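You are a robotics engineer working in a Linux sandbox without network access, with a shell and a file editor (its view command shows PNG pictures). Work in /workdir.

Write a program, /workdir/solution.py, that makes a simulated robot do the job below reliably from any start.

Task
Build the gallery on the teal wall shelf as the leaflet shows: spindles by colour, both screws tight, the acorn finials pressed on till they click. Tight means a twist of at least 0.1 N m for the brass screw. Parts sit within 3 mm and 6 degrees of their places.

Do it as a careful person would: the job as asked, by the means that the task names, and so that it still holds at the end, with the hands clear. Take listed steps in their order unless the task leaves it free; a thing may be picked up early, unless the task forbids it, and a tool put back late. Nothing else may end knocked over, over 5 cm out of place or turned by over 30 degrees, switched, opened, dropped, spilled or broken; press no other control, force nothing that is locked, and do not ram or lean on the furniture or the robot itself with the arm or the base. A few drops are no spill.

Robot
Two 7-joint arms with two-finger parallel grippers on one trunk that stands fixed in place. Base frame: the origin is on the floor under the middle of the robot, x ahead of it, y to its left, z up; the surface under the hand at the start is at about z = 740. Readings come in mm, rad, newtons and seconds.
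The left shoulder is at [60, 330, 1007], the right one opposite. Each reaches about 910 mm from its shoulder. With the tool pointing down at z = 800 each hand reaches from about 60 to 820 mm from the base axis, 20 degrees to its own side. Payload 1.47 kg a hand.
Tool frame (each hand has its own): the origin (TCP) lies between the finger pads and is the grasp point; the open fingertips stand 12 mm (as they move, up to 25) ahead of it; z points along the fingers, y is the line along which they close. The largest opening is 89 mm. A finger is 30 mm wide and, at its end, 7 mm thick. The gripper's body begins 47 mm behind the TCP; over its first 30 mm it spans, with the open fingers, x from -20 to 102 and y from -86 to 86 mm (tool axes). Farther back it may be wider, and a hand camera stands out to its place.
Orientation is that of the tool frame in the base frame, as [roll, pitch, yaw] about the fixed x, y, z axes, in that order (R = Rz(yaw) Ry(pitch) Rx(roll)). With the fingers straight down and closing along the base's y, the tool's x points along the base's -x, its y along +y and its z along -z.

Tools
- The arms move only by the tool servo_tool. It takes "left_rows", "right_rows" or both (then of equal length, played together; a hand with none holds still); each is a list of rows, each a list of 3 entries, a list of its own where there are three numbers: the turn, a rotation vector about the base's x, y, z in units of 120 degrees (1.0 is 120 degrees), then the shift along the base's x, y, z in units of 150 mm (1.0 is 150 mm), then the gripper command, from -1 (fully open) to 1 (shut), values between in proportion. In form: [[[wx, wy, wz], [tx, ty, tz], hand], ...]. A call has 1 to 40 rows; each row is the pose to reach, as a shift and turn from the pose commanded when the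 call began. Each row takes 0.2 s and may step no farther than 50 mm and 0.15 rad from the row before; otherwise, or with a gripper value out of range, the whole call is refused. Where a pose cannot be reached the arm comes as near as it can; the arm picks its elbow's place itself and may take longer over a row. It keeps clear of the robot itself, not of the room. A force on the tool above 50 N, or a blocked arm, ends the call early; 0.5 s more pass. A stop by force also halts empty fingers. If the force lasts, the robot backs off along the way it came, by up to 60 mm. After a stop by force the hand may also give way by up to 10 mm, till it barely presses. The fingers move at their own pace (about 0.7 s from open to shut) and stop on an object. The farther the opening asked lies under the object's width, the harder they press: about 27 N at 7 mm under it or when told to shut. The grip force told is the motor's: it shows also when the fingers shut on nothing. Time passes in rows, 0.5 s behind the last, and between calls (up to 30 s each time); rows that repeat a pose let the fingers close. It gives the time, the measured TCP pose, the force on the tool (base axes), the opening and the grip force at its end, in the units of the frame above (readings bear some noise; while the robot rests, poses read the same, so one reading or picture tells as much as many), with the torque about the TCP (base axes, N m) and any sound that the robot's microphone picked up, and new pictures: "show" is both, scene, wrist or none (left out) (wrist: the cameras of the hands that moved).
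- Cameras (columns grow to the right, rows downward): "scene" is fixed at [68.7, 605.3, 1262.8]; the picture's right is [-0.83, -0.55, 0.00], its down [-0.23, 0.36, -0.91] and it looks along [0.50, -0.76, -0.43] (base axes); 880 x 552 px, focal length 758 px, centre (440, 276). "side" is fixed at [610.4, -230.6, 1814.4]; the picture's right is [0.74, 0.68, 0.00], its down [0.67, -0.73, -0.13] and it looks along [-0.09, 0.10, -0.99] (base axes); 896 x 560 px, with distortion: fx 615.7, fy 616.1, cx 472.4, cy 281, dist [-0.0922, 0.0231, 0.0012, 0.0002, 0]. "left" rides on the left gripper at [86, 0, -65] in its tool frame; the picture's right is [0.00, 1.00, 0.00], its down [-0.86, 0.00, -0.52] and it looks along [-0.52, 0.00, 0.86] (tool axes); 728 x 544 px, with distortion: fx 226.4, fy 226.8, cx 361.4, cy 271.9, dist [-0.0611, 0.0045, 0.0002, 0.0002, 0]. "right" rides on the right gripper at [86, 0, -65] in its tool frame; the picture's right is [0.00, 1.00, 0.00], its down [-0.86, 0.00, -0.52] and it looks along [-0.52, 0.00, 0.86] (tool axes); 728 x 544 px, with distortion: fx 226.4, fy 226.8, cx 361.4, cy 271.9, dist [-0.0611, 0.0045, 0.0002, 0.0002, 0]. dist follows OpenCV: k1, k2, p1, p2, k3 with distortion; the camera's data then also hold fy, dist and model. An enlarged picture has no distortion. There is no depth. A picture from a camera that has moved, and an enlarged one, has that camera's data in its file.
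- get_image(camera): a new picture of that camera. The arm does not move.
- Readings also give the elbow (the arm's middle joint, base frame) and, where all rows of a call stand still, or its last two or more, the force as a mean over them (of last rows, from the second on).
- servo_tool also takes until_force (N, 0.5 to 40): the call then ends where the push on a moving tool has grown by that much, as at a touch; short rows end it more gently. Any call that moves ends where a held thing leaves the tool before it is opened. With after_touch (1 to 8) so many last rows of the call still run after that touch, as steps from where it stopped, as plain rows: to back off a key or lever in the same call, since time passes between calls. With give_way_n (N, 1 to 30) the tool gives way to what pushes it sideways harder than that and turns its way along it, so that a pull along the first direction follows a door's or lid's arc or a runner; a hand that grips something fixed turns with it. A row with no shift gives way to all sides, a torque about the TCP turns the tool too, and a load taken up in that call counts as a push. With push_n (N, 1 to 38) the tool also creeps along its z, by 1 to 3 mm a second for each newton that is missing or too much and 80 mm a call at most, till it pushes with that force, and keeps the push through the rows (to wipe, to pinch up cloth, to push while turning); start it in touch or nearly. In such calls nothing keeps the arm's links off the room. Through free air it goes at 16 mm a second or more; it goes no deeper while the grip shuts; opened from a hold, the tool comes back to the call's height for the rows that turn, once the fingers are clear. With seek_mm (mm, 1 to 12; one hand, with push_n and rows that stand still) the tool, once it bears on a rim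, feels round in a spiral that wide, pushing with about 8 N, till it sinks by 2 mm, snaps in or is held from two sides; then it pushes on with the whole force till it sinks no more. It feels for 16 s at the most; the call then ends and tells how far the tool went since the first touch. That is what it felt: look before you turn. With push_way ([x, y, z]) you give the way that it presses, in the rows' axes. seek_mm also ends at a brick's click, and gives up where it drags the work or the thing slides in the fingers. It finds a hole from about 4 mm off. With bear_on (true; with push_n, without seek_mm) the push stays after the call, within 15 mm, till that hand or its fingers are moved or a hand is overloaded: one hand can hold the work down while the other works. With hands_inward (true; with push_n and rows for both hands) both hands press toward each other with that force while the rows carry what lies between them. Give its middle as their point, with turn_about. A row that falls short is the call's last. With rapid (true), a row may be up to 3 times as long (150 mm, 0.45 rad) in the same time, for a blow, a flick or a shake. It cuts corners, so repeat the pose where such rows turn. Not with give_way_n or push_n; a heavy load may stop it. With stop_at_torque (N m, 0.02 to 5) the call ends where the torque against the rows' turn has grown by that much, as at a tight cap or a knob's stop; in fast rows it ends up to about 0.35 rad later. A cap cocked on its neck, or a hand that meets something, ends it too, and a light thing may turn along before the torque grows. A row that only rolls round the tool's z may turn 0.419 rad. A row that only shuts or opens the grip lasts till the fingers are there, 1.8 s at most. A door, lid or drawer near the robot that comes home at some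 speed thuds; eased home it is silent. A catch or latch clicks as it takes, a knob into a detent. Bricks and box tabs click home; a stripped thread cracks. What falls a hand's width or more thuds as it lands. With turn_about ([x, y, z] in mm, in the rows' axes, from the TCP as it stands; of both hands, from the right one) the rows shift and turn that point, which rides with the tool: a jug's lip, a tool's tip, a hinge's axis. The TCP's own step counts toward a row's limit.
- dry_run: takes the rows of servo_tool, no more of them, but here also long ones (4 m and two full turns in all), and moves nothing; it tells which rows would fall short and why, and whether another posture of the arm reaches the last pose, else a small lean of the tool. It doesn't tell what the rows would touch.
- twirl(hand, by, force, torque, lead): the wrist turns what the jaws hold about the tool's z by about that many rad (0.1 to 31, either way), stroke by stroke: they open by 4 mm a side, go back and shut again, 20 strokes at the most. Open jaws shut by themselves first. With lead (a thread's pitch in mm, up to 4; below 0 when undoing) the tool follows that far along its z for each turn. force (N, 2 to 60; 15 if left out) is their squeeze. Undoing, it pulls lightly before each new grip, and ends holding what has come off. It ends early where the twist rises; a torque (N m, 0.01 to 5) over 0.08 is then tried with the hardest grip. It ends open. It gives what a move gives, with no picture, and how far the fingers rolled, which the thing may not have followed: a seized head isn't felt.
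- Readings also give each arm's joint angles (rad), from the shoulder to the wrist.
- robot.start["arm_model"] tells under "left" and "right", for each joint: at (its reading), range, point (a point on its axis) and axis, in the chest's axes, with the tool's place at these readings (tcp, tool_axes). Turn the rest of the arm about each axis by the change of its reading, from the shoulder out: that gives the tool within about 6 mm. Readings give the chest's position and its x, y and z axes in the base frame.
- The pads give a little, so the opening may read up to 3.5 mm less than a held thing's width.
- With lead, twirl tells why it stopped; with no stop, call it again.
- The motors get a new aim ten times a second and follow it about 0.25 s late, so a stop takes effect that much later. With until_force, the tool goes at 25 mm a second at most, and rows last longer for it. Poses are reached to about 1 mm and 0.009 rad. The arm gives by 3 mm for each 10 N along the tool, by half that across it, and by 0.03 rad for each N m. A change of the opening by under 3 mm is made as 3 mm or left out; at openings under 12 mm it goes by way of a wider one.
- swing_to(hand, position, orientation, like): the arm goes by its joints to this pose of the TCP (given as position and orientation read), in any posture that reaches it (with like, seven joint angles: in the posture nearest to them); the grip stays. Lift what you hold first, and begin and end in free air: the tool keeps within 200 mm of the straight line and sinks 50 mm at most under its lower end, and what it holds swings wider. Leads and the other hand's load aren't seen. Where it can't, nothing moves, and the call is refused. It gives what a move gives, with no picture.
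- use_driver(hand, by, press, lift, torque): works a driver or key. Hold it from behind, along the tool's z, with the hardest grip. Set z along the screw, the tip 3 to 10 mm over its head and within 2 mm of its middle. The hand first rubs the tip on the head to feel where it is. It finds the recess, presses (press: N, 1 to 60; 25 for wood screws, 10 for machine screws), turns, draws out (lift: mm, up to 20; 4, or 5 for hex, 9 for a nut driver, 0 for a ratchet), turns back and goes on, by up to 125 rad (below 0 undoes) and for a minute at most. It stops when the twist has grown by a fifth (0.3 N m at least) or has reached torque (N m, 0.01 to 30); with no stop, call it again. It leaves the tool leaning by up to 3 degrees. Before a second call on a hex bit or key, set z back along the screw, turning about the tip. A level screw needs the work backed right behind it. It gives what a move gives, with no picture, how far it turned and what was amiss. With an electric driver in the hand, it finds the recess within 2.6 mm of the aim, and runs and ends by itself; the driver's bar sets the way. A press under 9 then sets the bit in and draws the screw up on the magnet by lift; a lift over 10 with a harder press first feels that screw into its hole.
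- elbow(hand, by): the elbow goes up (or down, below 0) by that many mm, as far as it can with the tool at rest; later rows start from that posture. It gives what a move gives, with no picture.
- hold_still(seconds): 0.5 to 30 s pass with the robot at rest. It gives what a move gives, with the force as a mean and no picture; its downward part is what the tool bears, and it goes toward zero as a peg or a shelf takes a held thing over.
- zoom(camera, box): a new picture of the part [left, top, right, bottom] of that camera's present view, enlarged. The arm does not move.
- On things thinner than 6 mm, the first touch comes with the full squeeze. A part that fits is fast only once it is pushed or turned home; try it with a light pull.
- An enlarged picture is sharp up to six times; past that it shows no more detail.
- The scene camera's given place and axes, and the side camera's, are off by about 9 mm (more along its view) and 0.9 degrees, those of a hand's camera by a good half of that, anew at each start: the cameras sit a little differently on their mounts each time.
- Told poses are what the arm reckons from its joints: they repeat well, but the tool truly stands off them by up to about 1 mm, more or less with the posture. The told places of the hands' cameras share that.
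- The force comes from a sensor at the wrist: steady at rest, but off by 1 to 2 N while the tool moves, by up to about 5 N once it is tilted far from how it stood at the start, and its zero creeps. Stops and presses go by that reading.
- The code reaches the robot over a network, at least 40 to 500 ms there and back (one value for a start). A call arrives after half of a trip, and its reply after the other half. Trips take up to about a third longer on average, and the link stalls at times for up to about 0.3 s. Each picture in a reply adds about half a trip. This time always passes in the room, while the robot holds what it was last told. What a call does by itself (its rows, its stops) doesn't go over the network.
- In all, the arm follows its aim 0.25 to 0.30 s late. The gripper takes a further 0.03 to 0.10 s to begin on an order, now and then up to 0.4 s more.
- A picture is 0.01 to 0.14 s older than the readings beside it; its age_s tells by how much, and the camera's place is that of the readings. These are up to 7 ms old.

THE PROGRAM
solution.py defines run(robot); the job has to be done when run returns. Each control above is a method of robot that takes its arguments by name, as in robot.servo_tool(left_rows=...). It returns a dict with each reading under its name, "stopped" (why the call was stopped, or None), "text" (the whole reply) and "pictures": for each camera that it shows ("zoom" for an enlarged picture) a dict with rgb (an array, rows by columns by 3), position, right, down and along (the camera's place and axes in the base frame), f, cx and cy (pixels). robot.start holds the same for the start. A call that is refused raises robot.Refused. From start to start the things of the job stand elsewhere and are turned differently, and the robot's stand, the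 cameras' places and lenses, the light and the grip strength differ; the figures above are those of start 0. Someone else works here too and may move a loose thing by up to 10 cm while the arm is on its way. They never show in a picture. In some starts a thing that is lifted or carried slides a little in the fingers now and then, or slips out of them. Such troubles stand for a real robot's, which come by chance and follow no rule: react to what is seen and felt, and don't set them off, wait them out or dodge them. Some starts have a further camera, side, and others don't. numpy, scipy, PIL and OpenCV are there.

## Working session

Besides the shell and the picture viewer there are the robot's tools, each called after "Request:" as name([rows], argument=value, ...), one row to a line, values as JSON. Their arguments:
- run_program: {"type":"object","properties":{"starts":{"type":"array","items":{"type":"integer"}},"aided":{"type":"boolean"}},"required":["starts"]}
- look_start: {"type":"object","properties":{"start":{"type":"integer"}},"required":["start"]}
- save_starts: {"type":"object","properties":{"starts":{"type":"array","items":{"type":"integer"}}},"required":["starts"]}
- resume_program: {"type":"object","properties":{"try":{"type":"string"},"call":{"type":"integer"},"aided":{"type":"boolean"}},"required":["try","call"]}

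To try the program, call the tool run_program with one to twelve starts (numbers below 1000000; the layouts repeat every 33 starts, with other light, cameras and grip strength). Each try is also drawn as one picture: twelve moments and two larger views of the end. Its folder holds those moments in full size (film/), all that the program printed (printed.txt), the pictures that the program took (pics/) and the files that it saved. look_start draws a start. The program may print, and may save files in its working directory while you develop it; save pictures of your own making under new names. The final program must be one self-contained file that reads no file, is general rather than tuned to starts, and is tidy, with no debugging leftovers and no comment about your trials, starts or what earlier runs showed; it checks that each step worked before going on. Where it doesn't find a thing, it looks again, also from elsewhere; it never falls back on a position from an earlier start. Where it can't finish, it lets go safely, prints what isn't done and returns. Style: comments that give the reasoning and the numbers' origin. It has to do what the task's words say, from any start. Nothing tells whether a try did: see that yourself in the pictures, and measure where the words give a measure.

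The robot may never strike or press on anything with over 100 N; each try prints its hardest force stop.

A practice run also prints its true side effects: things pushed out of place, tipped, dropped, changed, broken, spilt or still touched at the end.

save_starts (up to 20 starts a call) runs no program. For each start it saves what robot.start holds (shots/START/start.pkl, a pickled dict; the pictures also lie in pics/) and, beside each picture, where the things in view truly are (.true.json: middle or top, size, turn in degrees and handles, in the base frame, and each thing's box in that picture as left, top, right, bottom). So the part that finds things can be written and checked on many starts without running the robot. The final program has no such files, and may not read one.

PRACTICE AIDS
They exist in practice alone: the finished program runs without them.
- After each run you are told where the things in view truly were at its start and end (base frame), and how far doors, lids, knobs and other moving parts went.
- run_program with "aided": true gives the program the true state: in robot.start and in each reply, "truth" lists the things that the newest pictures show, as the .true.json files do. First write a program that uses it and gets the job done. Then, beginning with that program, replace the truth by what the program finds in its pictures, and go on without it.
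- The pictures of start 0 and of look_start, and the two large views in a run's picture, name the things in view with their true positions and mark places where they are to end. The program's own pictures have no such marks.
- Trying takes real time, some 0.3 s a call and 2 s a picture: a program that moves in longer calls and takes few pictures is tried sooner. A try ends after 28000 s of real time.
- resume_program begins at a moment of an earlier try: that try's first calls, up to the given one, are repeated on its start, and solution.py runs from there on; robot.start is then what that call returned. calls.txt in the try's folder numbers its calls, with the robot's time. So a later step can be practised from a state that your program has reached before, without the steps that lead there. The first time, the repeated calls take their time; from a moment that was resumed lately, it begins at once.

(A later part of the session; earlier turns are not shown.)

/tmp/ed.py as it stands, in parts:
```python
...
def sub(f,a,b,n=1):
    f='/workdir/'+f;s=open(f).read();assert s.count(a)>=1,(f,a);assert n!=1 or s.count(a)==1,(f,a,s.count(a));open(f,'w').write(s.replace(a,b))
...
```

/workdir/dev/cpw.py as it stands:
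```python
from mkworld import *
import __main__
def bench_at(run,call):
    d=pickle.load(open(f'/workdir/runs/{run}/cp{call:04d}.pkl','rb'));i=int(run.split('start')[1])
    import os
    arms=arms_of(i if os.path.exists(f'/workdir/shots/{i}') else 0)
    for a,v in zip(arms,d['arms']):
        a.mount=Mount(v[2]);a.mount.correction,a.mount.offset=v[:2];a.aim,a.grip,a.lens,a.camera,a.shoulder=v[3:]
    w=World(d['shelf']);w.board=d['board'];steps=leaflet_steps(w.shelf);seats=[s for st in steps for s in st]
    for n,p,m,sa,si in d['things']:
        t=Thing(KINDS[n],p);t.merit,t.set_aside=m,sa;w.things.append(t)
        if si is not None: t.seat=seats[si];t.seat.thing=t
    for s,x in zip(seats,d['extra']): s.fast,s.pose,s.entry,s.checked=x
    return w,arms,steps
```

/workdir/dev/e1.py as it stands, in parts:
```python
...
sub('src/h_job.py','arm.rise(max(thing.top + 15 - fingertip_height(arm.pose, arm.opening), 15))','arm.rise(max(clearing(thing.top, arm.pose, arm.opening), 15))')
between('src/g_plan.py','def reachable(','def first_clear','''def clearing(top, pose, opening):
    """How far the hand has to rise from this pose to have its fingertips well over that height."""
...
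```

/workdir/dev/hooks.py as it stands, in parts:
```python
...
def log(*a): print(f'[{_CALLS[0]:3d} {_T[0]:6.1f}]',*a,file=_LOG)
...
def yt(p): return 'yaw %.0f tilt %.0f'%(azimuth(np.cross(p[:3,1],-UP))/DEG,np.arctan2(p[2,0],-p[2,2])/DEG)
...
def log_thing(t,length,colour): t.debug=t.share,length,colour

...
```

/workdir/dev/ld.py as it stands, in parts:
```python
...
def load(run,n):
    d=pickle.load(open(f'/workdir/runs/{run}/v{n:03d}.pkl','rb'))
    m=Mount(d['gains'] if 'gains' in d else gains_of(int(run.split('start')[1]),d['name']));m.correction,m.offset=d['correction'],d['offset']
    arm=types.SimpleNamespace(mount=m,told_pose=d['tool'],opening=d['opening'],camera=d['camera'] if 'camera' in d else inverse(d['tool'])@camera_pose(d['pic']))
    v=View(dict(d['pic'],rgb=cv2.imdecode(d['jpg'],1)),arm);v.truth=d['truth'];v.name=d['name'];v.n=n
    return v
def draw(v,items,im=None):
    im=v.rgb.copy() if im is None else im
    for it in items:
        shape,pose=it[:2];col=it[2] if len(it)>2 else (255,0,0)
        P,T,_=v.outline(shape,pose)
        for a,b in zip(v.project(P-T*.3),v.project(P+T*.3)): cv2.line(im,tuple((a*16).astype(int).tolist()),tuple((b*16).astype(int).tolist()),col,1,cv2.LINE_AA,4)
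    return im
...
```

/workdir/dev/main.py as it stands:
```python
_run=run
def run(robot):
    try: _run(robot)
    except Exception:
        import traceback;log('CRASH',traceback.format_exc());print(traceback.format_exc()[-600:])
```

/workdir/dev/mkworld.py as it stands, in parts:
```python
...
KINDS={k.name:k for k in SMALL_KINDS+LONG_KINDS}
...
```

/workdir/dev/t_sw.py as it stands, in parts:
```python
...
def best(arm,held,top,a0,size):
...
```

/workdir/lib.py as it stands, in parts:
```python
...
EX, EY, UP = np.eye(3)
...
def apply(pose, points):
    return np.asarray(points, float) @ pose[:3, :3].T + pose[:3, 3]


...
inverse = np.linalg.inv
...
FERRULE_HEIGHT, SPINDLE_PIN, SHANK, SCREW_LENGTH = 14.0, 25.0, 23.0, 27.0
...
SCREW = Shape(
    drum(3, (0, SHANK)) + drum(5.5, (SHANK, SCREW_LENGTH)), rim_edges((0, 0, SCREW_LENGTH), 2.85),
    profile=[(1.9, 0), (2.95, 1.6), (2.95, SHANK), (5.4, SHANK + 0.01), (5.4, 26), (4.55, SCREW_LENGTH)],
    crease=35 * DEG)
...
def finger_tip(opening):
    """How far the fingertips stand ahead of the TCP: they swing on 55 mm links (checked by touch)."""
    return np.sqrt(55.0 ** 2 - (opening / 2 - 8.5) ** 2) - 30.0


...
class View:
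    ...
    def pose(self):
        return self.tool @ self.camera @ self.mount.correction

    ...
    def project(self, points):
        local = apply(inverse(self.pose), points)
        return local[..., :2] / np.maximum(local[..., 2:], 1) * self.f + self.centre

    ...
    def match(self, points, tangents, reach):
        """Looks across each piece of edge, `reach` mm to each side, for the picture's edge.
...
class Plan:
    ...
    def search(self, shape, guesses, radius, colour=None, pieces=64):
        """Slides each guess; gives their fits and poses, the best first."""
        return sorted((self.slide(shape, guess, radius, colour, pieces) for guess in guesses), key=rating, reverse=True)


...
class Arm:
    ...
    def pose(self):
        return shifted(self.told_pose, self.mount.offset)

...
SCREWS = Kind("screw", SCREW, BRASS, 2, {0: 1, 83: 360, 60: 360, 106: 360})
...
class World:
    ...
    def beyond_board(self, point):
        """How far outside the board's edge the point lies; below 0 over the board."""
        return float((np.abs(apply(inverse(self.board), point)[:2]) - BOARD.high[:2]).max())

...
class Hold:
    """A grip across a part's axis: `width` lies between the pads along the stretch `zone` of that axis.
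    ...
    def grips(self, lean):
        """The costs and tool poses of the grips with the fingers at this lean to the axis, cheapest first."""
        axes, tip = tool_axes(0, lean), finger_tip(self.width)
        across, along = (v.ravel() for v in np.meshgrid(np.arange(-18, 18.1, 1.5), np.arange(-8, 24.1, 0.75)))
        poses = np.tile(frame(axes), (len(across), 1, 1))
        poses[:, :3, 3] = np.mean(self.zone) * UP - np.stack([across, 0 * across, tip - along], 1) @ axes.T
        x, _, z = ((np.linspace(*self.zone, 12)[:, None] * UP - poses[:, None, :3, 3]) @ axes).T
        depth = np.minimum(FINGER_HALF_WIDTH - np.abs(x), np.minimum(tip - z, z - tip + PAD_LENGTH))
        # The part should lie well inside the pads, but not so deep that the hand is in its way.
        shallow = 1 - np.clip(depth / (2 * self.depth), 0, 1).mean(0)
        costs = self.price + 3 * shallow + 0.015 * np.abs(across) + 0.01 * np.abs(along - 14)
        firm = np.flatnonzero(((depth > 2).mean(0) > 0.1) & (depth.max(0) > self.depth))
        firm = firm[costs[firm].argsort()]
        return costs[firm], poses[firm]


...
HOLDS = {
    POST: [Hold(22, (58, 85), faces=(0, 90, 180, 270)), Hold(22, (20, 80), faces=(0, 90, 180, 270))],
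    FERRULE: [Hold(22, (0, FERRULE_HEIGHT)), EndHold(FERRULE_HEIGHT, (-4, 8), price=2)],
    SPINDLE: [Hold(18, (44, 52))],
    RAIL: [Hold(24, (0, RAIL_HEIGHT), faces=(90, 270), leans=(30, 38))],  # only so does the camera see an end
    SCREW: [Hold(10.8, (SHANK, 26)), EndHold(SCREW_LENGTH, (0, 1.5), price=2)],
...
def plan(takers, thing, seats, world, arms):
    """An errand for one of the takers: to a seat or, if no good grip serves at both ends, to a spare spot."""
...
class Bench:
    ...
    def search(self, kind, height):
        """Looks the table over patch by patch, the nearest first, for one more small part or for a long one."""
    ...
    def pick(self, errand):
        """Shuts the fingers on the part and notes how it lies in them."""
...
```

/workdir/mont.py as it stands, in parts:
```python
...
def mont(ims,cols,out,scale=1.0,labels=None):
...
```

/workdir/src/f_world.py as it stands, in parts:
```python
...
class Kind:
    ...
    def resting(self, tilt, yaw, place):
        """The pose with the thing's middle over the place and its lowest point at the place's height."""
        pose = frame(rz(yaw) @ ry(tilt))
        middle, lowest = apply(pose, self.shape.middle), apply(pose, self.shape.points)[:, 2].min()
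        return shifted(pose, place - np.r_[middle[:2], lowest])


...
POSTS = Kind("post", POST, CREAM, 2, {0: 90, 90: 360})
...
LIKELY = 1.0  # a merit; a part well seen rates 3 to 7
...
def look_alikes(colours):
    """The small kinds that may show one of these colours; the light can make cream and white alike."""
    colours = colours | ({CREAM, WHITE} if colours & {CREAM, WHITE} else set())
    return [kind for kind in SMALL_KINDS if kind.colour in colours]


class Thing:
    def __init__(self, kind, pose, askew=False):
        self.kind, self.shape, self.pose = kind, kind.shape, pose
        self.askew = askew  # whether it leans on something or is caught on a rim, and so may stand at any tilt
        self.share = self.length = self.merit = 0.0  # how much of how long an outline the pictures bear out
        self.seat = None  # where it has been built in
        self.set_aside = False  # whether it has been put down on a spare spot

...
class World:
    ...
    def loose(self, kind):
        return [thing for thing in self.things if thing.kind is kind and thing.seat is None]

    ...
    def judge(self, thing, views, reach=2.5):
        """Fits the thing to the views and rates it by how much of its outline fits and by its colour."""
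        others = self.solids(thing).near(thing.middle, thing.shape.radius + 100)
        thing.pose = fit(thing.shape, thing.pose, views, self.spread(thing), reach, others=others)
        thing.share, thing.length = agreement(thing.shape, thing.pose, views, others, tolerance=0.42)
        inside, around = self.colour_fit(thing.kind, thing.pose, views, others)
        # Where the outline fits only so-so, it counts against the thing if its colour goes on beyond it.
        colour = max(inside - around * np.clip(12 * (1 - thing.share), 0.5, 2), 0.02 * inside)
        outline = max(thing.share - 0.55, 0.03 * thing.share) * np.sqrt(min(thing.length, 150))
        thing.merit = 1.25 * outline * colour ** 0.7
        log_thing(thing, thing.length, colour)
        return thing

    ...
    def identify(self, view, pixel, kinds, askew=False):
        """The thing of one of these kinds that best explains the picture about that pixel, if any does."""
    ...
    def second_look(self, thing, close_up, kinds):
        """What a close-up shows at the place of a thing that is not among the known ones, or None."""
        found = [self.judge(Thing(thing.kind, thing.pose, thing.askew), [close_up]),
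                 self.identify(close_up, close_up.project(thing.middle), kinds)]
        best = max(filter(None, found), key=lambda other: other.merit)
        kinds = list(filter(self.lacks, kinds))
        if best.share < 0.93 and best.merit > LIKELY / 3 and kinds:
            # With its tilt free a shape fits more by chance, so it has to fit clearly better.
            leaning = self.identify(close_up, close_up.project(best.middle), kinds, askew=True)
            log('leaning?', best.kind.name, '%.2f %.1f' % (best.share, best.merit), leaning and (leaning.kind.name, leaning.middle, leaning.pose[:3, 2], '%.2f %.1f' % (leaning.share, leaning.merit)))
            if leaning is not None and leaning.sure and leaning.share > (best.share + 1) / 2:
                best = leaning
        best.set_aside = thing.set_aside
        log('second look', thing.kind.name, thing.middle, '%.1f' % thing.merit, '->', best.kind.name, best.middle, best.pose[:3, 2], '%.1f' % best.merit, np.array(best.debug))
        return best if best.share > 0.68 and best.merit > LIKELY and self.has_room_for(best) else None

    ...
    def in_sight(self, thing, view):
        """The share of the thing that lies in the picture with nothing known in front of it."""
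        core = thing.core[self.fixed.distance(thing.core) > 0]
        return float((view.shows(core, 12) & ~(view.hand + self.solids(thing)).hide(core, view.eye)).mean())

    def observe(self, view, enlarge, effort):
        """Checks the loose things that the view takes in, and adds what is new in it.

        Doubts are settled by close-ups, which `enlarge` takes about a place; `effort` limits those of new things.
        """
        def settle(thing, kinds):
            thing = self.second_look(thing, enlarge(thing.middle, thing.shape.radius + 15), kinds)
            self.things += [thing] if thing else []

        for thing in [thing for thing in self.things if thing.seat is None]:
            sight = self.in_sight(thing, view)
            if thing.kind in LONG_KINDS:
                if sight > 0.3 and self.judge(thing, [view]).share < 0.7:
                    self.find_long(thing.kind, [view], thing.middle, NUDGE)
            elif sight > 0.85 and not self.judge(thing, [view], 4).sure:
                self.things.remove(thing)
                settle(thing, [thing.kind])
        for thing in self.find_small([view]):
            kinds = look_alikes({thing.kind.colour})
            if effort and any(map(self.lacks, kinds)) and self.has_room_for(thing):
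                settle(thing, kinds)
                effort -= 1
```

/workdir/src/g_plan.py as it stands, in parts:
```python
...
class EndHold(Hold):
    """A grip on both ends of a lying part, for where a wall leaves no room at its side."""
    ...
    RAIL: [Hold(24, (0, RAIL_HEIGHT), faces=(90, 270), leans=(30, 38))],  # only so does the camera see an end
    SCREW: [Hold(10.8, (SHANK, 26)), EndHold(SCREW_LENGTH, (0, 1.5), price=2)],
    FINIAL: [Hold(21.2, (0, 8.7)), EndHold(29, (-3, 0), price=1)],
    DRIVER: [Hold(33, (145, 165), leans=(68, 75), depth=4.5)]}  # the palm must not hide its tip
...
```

```bash
cd /workdir; cat runs/027_start*/log.txt | grep "second look" | sed -E 's/.*-> ([a-z ]+) \[.*\] ([0-9.]+) \[ *([0-9.]+) +([0-9.]+) +([0-9.]+) *\]/\1|\2|\3|\4|\5/' | awk -F'|' '$3<0.93{n++; k=$1" col>"(int($5*5)/5); c[k]++} END{print n; for(k in c) print k, c[k]}' | sort; cat > dev/t_lean.py <<'EOF'
from cpw import *
import re,time,lib
def view_at(run,c):
    txt=open(f'/workdir/runs/{run}/log.txt').read()
    return load(run,int(re.search(r'\[ *%s +[0-9.]+\] view (\d+)'%c,txt).group(1)))
lib.log=lambda *a: print('   ',*a)
ims=[]
for run,cp,c,guess in (('027_start21',98,105,(736.9,375.4,750.6)),('027_start21',98,113,(732,372,750.6)),('027_start27',100,105,None),('027_start28',106,111,(693.5,205.5,759.7)),('027_start28',106,119,(692.5,220.4,759.7))):
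    w,arms,steps=bench_at(run,cp);v=view_at(run,c)
    old=w.loose(POSTS)
    for t in old: w.things.remove(t)
    t=old[0] if guess is None else Thing(POSTS,POSTS.resting(np.pi/2,0,np.array(guess)-(0,0,11)))
    t0=time.time();b=w.second_look(t,v,[POSTS]);print(run,c,b and (b.middle,b.pose[:3,2],b.share,b.askew),'%.1fs'%(time.time()-t0))
    if b:
        ims.append(draw(v,[(b.shape,b.pose)]));w.things.append(b);t0=time.time()
        for a in arms: a.reading={a.name+'_joint angles':np.array([0.586, -0.213, 0.077, 1.939, 0.016, 1.415, -2.484])}
        e=plan(arms,b,[s for s in steps[0] if s.thing is None],w,arms)
        print('  plan',e and (e.arm.name,e.cost,e.pick[:3,3],yt(e.pick),e.opening,e.seat.pose[:3,3]),'%.1fs'%(time.time()-t0))
from mont import mont
mont(ims,3,'/workdir/pics/m.png',0.6,[str(i) for i in range(len(ims))])
EOF
sed -i 's/if best.share < 0.93 and best.merit > LIKELY \/ 3 and kinds:/if best.share < 0.93 and best.merit > LIKELY \/ 8 and kinds:/' src/f_world.py; python3 build.py dev/hooks.py dev/main.py; cat build.py; cd dev; python3 t_lean.py
```

```text
470
ferrule col>0 88
ferrule col>0.2 24
ferrule col>0.4 14
ferrule col>0.6 18
ferrule col>0.8 2
finial col>0 16
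finial col>0.2 4
finial col>0.4 14
finial col>0.6 3
finial col>0.8 3
post col>0 168
post col>0.2 34
post col>0.4 21
post col>0.6 17
post col>0.8 10
screw col>0 6
screw col>0.2 4
screw col>0.4 8
screw col>0.6 12
screw col>0.8 4
import sys,glob,re
src=''.join(open(f).read() for f in sorted(glob.glob('/workdir/src/*.py')))
open('/workdir/lib.py','w').write(src+"\ndef log(*a): pass\ndef checkpoint(*a): pass\ndef log_thing(t,length,colour): t.debug=t.share,length,colour\n")
if '--final' in sys.argv: src=re.sub(r'(?m)^ *(log|log_thing|checkpoint)\(.*\n','',src)
else:
    for f in sys.argv[1:]: src+='\n\n'+open(f).read()
compile(src,'solution.py','exec')
open('/workdir/solution.py','w').write(src)
    second look post [736.9  375.4  750.45] 0.0 -> post [721.83 360.18 782.21] [ 0. -0.  1.] 0.1 [  0.31 162.81   0.64]
027_start21 105 None 0.2s
    second look post [732.   372.   750.45] 0.0 -> post [721.84 360.16 782.21] [ 0. -0.  1.] 0.1 [  0.3  162.86   0.63]
027_start21 113 None 0.2s
    leaning? post 0.63 0.1 ('post', array([880.66,  92.48, 777.62]), array([0.65, 0.  , 0.76]), '0.96 4.5')
    second look post [890.14 100.22 751.41] 0.9 -> post [880.66  92.48 777.62] [0.65 0.   0.76] 4.5 [  0.96 312.36   0.63]
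027_start27 105 (array([880.66,  92.48, 777.62]), array([0.65, 0.  , 0.76]), np.float64(0.9565675055801558), True) 1.3s
  plan ('left', np.float64(4.561600297606377), array([885.43,  95.86, 811.58]), 'yaw   -8 tilt   50', 34, array([ 707.97, -162.88,  754.56])) 0.1s
    leaning? post 0.66 1.4 ('post', array([692.34, 218.59, 768.94]), array([ 0.05, -0.94,  0.33]), '0.92 4.5')
    second look post [693.5  205.5  759.55] 0.0 -> post [692.34 218.59 768.94] [ 0.05 -0.94  0.33] 4.5 [  0.92 275.52   0.73]
027_start28 111 (array([692.34, 218.59, 768.94]), array([ 0.05, -0.94,  0.33]), np.float64(0.9201168525737998), True) 1.5s
  plan ('left', np.float64(3.185384314495322), array([693.47, 196.27, 792.65]), 'yaw  -87 tilt   19', 34, array([ 657.65, -113.77,  753.86])) 0.4s
    leaning? post 0.66 1.3 ('post', array([692.45, 218.41, 768.91]), array([ 0.05, -0.94,  0.33]), '0.96 5.1')
    second look post [692.5  220.4  759.55] 0.0 -> post [692.45 218.41 768.91] [ 0.05 -0.94  0.33] 5.1 [  0.96 275.5    0.73]
027_start28 119 (array([692.45, 218.41, 768.91]), array([ 0.05, -0.94,  0.33]), np.float64(0.9621536061241962), True) 1.5s
  plan ('left', np.float64(3.1926120826337736), array([693.57, 196.37, 793.35]), 'yaw  -87 tilt   19', 34, array([ 657.65, -113.77,  753.86])) 0.4s
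```

```bash
cd /workdir/dev; python3 - <<'EOF'
from ed import *
sub('src/f_world.py','''        self.share = self.length = self.merit = 0.0  # how much of how long an outline the pictures bear out
''','''        self.share = self.length = 0.0  # how much of how long an outline the pictures bear out
        self.hue = self.merit = 0.0  # how well its colour fits, and the rating of both together
''')
sub('src/f_world.py','''        colour = max(inside - around * np.clip(12 * (1 - thing.share), 0.5, 2), 0.02 * inside)
''','''        thing.hue = max(inside - around * np.clip(12 * (1 - thing.share), 0.5, 2), 0.02 * inside)
''')
sub('src/f_world.py','''outline * colour ** 0.7
        log_thing(thing, thing.length, colour)''','''outline * thing.hue ** 0.7
        log_thing(thing, thing.length, thing.hue)''')
sub('src/f_world.py','best.merit > LIKELY / 8 and kinds','best.hue > 0.3 and kinds')
EOF
cd ..; python3 build.py dev/hooks.py dev/main.py; cd dev; python3 t_lean.py
```

```text
    leaning? post 0.31 0.1 ('post', array([721.96, 363.45, 756.22]), array([ 0.76,  0.64, -0.12]), '1.00 6.5')
    second look post [736.9  375.4  750.45] 0.0 -> post [721.96 363.45 756.22] [ 0.76  0.64 -0.12] 6.5 [  1.   244.5    0.93]
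027_start21 105 (array([721.96, 363.45, 756.22]), array([ 0.76,  0.64, -0.12]), np.float64(0.997909376677918), True) 2.7s
  plan ('left', np.float64(11.557023678124384), array([745.58, 382.59, 766.97]), 'yaw   40 tilt   -7', 34, array([557.4 , -62.77, 753.76])) 1.9s
    leaning? post 0.30 0.1 ('post', array([721.57, 363.99, 756.45]), array([ 0.76,  0.64, -0.11]), '0.97 6.1')
    second look post [732.   372.   750.45] 0.0 -> post [721.57 363.99 756.45] [ 0.76  0.64 -0.11] 6.1 [  0.97 323.13   0.92]
027_start21 113 (array([721.57, 363.99, 756.45]), array([ 0.76,  0.64, -0.11]), np.float64(0.9725725880037873), True) 2.7s
  plan ('left', np.float64(11.811578463278524), array([744.45, 381.27, 767.28]), 'yaw   39 tilt    0', 34, array([557.4 , -62.77, 753.76])) 1.5s
    second look post [890.14 100.22 751.41] 0.9 -> post [895.11  96.11 751.41] [-1.   -0.06  0.  ] 0.1 [  0.63 109.52   0.07]
027_start27 105 None 0.1s
    leaning? post 0.66 1.4 ('post', array([692.34, 218.59, 768.94]), array([ 0.05, -0.94,  0.33]), '0.92 4.5')
    second look post [693.5  205.5  759.55] 0.0 -> post [692.34 218.59 768.94] [ 0.05 -0.94  0.33] 4.5 [  0.92 275.52   0.73]
027_start28 111 (array([692.34, 218.59, 768.94]), array([ 0.05, -0.94,  0.33]), np.float64(0.9201168525737998), True) 1.5s
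  plan ('left', np.float64(3.185384314495322), array([693.47, 196.27, 792.65]), 'yaw  -87 tilt   19', 34, array([ 657.65, -113.77,  753.86])) 0.4s
    leaning? post 0.66 1.3 ('post', array([692.45, 218.41, 768.91]), array([ 0.05, -0.94,  0.33]), '0.96 5.1')
    second look post [692.5  220.4  759.55] 0.0 -> post [692.45 218.41 768.91] [ 0.05 -0.94  0.33] 5.1 [  0.96 275.5    0.73]
027_start28 119 (array([692.45, 218.41, 768.91]), array([ 0.05, -0.94,  0.33]), np.float64(0.9621536061241962), True) 1.5s
  plan ('left', np.float64(3.1926120826337736), array([693.57, 196.37, 793.35]), 'yaw  -87 tilt   19', 34, array([ 657.65, -113.77,  753.86])) 0.4s
```

```bash
cd /workdir; for r in runs/027_start*; do echo -n "$r "; cat $r/log.txt | grep "second look" | sed -E 's/.*-> ([a-z ]+) \[.*\] ([0-9.]+) \[ *([0-9.]+) +([0-9.]+) +([0-9.]+) *\]/\1|\2|\3|\4|\5/' | awk -F'|' '$3<0.93{n++; if($5>0.3)m++} END{printf "%d %d ", n, m}'; grep CHECKPOINT $r/log.txt | tail -1; done
```

```text
runs/027_start20 1 0 [830 1502.8] CHECKPOINT 830 17 cpu 257
runs/027_start21 366 87 [1035 1319.4] CHECKPOINT 1035 1 cpu 478
runs/027_start22 1 0 [818 1554.0] CHECKPOINT 818 17 cpu 353
runs/027_start23 5 5 [765 1361.3] CHECKPOINT 765 17 cpu 213
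runs/027_start24 9 9 [580  950.8] CHECKPOINT 580 14 cpu 237
runs/027_start25 1 0 [874 1555.2] CHECKPOINT 874 17 cpu 284
runs/027_start26 21 13 [746 1240.1] CHECKPOINT 746 14 cpu 313
runs/027_start27 0 0 [132  279.1] CHECKPOINT 132 1 cpu 92
runs/027_start28 34 19 [867 1746.2] CHECKPOINT 867 17 cpu 286
runs/027_start29 1 1 [851 1461.2] CHECKPOINT 851 17 cpu 279
runs/027_start30 3 3 [831 1474.2] CHECKPOINT 831 17 cpu 241
runs/027_start31 28 6 [1381 2635.2] CHECKPOINT 1381 17 cpu 330
```

```bash
cd /workdir/dev; python3 - <<'EOF'
from ed import *
sub('src/f_world.py','''        self.share = self.length = 0.0  # how much of how long an outline the pictures bear out
        self.hue = self.merit = 0.0  # how well its colour fits, and the rating of both together
''','''        self.share = self.length = self.merit = 0.0  # how much of how long an outline the pictures bear out
''')
sub('src/f_world.py','''        thing.hue = max(inside - around''','''        colour = max(inside - around''')
sub('src/f_world.py','''outline * thing.hue ** 0.7
        log_thing(thing, thing.length, thing.hue)''','''outline * colour ** 0.7
        log_thing(thing, thing.length, colour)''')
sub('src/f_world.py','best.share < 0.93 and best.hue > 0.3 and kinds','best.share < 0.93 and kinds')
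sub('src/f_world.py','elif sight > 0.85 and not self.judge','elif sight > (0.85 if thing.sure else 0.4) and not self.judge')
EOF
cd ..; python3 build.py dev/hooks.py dev/main.py; cd dev; cat > t_lean2.py <<'EOF'
from cpw import *
import re,time,lib,glob,sys
from mont import mont
ims=[];lab=[]
for run in sys.argv[1:]:
    cps=sorted(int(f[-8:-4]) for f in glob.glob(f'/workdir/runs/{run}/cp*.pkl'));last=None;cnt=0;seen=[]
    for l in open(f'/workdir/runs/{run}/log.txt'):
        m=re.match(r'\[ *(\d+) .*\] view (\d+)',l)
        if m: last=int(m.group(2));call=int(m.group(1))
        m=re.search(r'second look ([a-z ]+) \[([^\]]*)\].*-> ([a-z ]+) \[([^\]]*)\] \[[^\]]*\] ([0-9.]+) \[ *([0-9.]+)',l)
        if m and float(m.group(6))<0.93:
            p=np.array(m.group(4).split(),float)
            if sum(np.linalg.norm(p-q)<10 for q in seen)>1: continue
            seen.append(p)
            w,arms,steps=bench_at(run,max([c for c in cps if c<=call] or cps[:1]));v=load(run,last)
            w.things=[t for t in w.things if t.seat is not None or np.linalg.norm(t.middle-p)>20]
            kinds=look_alikes({KINDS[m.group(1)].colour})
            b=w.identify(v,v.project(p),kinds,askew=True);cnt+=1
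            if b is not None and b.sure and b.share>(float(m.group(6))+1)/2:
                print(run,call,m.group(3),m.group(6),m.group(5),'->',b.kind.name,b.middle,b.pose[:3,2],'%.2f %.1f'%(b.share,b.merit),flush=True)
                ims.append(draw(v,[(b.shape,b.pose)]));lab.append(f'{run[-2:]} {call}')
    print(run,cnt,'cases',flush=True)
mont(ims,5,f'/workdir/pics/lean_{sys.argv[1][-2:]}.png',0.4,lab)
w,arms,steps=bench_at('027_start27',100);print(w.in_sight(w.loose(POSTS)[0],load('027_start27',27)))
EOF
(python3 t_lean2.py 027_start21 > /tmp/l1.txt 2>&1 &) ; python3 t_lean2.py 027_start{23,24,26,28,30,31} 2>&1; sleep 100; cat /tmp/l1.txt
```

```text
027_start23 5 cases
027_start24 2 cases
027_start26 746 screw 0.85 1.2 -> screw [825.71 -48.52 762.2 ] [-0.51 -0.1   0.85] 0.95 2.2
027_start26 9 cases
027_start28 79 post 0.75 2.4 -> post [692.18 218.33 767.58] [ 0.04 -0.95  0.32] 1.00 5.4
027_start28 111 post 0.67 1.4 -> post [692.33 218.6  768.94] [ 0.05 -0.94  0.33] 0.92 4.6
027_start28 135 post 0.7 2.0 -> post [691.94 219.02 768.72] [ 0.05 -0.94  0.33] 0.95 5.3
027_start28 137 post 0.33 0.1 -> post [691.98 219.   768.52] [ 0.05 -0.94  0.34] 0.98 5.9
027_start28 285 ferrule 0.58 0.4 -> finial [ 718.89 -293.26  758.21] [ 0.93 -0.35 -0.06] 0.92 4.6
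027_start28 289 finial 0.86 3.6 -> finial [ 718.96 -293.35  758.12] [ 0.93 -0.35 -0.06] 0.94 4.7
027_start28 24 cases
027_start30 3 cases
027_start31 22 cases
0.6219512195121951
027_start21 105 post 0.57 0.2 -> post [721.96 363.45 756.22] [ 0.76  0.64 -0.12] 1.00 6.5
027_start21 107 post 0.57 0.3 -> post [721.96 363.45 756.22] [ 0.76  0.64 -0.12] 1.00 6.5
027_start21 111 post 0.3 0.1 -> post [721.99 363.37 756.3 ] [ 0.76  0.63 -0.12] 1.00 6.6
027_start21 120 ferrule 0.6 0.2 -> post [722.05 363.36 756.59] [ 0.76  0.64 -0.11] 1.00 6.4
027_start21 122 finial 0.49 0.1 -> post [721.56 363.82 756.88] [ 0.76  0.64 -0.13] 0.98 6.0
027_start21 144 post 0.31 0.1 -> post [721.47 363.49 757.23] [ 0.76  0.63 -0.14] 0.99 6.4
027_start21 146 finial 0.41 0.1 -> post [721.46 363.5  757.16] [ 0.76  0.63 -0.14] 0.99 6.4
027_start21 148 finial 0.45 0.1 -> post [721.49 363.44 757.23] [ 0.76  0.63 -0.14] 1.00 6.5
027_start21 163 finial 0.37 0.1 -> post [721.85 363.15 757.43] [ 0.77  0.64 -0.1 ] 0.98 6.0
027_start21 165 ferrule 0.63 0.1 -> post [721.87 363.11 757.73] [ 0.76  0.64 -0.11] 0.98 6.0
027_start21 169 post 0.29 0.1 -> post [721.9  363.12 757.57] [ 0.77  0.64 -0.1 ] 0.98 6.1
027_start21 304 ferrule 0.45 0.1 -> post [721.88 364.09 758.78] [ 0.77  0.63 -0.07] 1.00 5.8
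027_start21 353 finial 0.77 0.1 -> ferrule [353.05  29.73 748.04] [-0. -0. -1.] 1.00 5.1
```

```bash
cd /workdir/dev; ls ../runs/027_start24/cp05*; cat > t_s24.py <<'EOF'
from cpw import *
import lib,time
w,arms,steps=bench_at('027_start24',535)
for a in arms: a.reading={a.name+'_joint angles':np.array([0.586, -0.213, 0.077, 1.939, 0.016, 1.415, -2.484])}
t=w.loose(SCREWS)[0];print(t.middle,t.pose[:3,2],w.beyond_board(apply(t.pose,25*UP)),w.table)
for name,h in (('now',None),('d2',Hold(8.2,(8,26),price=3,depth=2.0)),('d1.5',Hold(8.2,(8,26),price=3,depth=1.5)),('d1',Hold(8.2,(8,26),price=3,depth=1.0)),('d.5',Hold(8.2,(8,26),price=3,depth=.5))):
    HOLDS[SCREW]=HOLDS[SCREW][:2]+[h]*(h is not None);t0=time.time()
    e=plan(arms,t,[s for s in steps[4] if s.thing is None],w,arms)
    print(name,e and (e.arm.name,round(e.cost,1),e.pick[:3,3],yt(e.pick),e.opening,e.seat.pose[:3,3],yt(e.place),(inverse(e.pick)@t.pose)[:3,2:].T, finger_tip(8)),'%.1fs'%(time.time()-t0))
EOF
python3 - <<'EOF'
from ed import *
sub('src/g_plan.py','firm = np.flatnonzero(((depth > 2).mean(0) > 0.1) & (depth.max(0) > self.depth))','firm = np.flatnonzero(((depth > min(self.depth, 2)).mean(0) > 0.1) & (depth.max(0) > self.depth))')
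EOF
cd ..;  python3 build.py dev/hooks.py dev/main.py; cd dev; python3 t_s24.py; sed -n '/^FINGER_HALF/,/^def tool_axes/p' ../src/b_shapes.py | head -60
```

```text
../runs/027_start24/cp0528.pkl
../runs/027_start24/cp0535.pkl
../runs/027_start24/cp0540.pkl
../runs/027_start24/cp0545.pkl
../runs/027_start24/cp0550.pkl
../runs/027_start24/cp0555.pkl
../runs/027_start24/cp0560.pkl
../runs/027_start24/cp0565.pkl
../runs/027_start24/cp0570.pkl
../runs/027_start24/cp0575.pkl
../runs/027_start24/cp0580.pkl
[ 869.51 -218.78  744.4 ] [-0.92  0.38  0.12] 8.73571993122414 740.0653823334221
now None 1.4s
d2 None 2.1s
d1.5 ('right', np.float64(15.8), array([ 865.31, -220.7 ,  770.64]), 'yaw  157 tilt  -23', 13.2, array([571.58,   3.64, 751.79]), 'yaw -150 tilt  -23', array([[ 0.87,  0.  , -0.5 ],
       [-4.22, -0.  , 32.32]]), np.float64(24.815599969351787)) 2.5s
d1 ('right', np.float64(14.6), array([ 866.54, -221.32,  771.22]), 'yaw  157 tilt  -23', 16.2, array([571.58,   3.64, 751.79]), 'yaw -150 tilt  -23', array([[ 0.87,  0.  , -0.5 ],
       [-2.72, -0.  , 32.32]]), np.float64(24.815599969351787)) 2.5s
d.5 ('right', np.float64(14.4), array([ 866.54, -221.32,  771.22]), 'yaw  157 tilt  -23', 16.2, array([571.58,   3.64, 751.79]), 'yaw -150 tilt  -23', array([[ 0.87,  0.  , -0.5 ],
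       [-2.72, -0.  , 32.32]]), np.float64(24.815599969351787)) 2.5s
FINGER_HALF_WIDTH, FINGER_CORNER, PAD_LENGTH = 16.0, 3.0, 40.0
HAND_BODY = (box((-21, 24), (-50, 50), (-75, -46)) + box((-32, 34), (-52, 52), (-140, -75))
             + box((-53, -32), (-20, 20), (-124, -84)) + box((-42, 42), (-42, 42), (-215, -140))
             + box((-14, 14), (-14, 14), (-14, 14)).moved(frame(ry(-31 * DEG), (94, 0, -79)))
             + box((-30, 30), (-6, 6), (-6, 6)).moved(frame(ry(-33 * DEG), (60, 0, -108))))
PALM = box((-21, 28), (-54, 54), (-120, -45))  # what hides things from the hand's own camera


def finger_solids(opening):
    """Both fingers in the tool frame: their plates, and what carries the plates."""
    tip, half = finger_tip(opening), opening / 2
    corner = (np.interp(opening, (10, 40, 89), (53, 66, 82)), np.interp(opening, (10, 40, 89), (-44, -51, -69)))
    plate = box((-FINGER_HALF_WIDTH, FINGER_HALF_WIDTH), (half, half + 7), (tip - 41, tip))
    links = (box((-8.5, 8.5), (half + 7, half + 13.5), (tip - 42, tip - 8.5))
             + box((-14, 14), (half + 2, half + 18), (tip - 70, tip - 41))
             + bar((half + 11, tip - 47), corner, 7.5, 7) + bar(corner, (42, -80), 7.5, 7))
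    flip = frame(rz(np.pi))
    return plate + plate.moved(flip), links + links.moved(flip)
```

```bash
cd /workdir; grep -h -B1 "picked" runs/027_start2[0239]/log.txt | grep -o " w [0-9.]*" | sort -k2 -n | uniq -c | head -12
```

```text
      7  w 10.4
      3  w 10.8
     15  w 17.6
      5  w 17.7
      4  w 20.8
      5  w 20.9
      3  w 21.2
      2  w 21.5
      4  w 21.6
     20  w 22.0
      1  w 23.9
      2  w 24.0
```

```bash
cd /workdir/dev; python3 - <<'EOF'
from ed import *
sub('src/g_plan.py','''    SCREW: [Hold(10.8, (SHANK, 26)), EndHold(SCREW_LENGTH, (0, 1.5), price=2)],
''','''    SCREW: [Hold(10.8, (SHANK, 26)), EndHold(SCREW_LENGTH, (0, 1.5), price=2),
            Hold(8, (8, 26), price=10, depth=1.5)],  # a last resort: the pads' corners on shank or head
''')
EOF
cd ..; python3 build.py dev/hooks.py dev/main.py; cd dev; sed -i 's/^for name,h in .*/for name,h in (("now",None),):/; s/HOLDS\[SCREW\]=HOLDS\[SCREW\]\[:2\]+\[h\]\*(h is not None);//' t_s24.py; python3 t_s24.py; python3 t_plan.py 0 9 2>&1 | tail -40 | cut -c1-150; cp -r ../src /tmp/src_029
```

```text
[ 869.51 -218.78  744.4 ] [-0.92  0.38  0.12] 8.73571993122414 740.0653823334221
now ('right', np.float64(22.8), array([ 865.31, -220.7 ,  770.64]), 'yaw  157 tilt  -23', 13.0, array([571.58,   3.64, 751.79]), 'yaw -150 tilt  -23', array([[ 0.87,  0.  , -0.5 ],
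       [-4.22, -0.  , 32.32]]), np.float64(24.815599969351787)) 2.5s
start 0 [ 555.98 -129.07  769.06]
  screw          [  51. -212.  -16.] tilt  83 RELAY r 6.4 Hold yaw  163 tilt   -0 open 22.8 -> [-84. 125. -17.] yaw  180 tilt   -0
  finial         [  29. -389.  -10.] tilt  95 r 6.0 yaw  -72 tilt   -5 open 33.2 -> 135.0 yaw  -45 tilt   90 [-0.34  0.59 -0.03  1.79  0.12  0.82  0.8
  finial         [ -26. -424.  -19.] tilt  95 r 6.8 yaw   91 tilt   -5 open 29.2 -> -135.0 yaw   75 tilt   90 [-0.43  0.45  0.02  2.08 -0.16  0.58 -1.
  time 22
start 9 [608.11  70.5  769.93]
  screw          [ 157. -232.  -25.] tilt  83 RELAY r 6.7 EndHold yaw   -0 tilt   15 open 39.0 -> [-129.  -64.  -17.] yaw   30 tilt   15
  finial         [  -2. -335.   -6.] tilt   0 r 5.5 yaw  106 tilt  -30 open 33.2 -> 135.0 yaw -105 tilt  -30 [ 0.34  0.56 -0.06  1.9  -0.7   0.82 -1.0
  time 15
```

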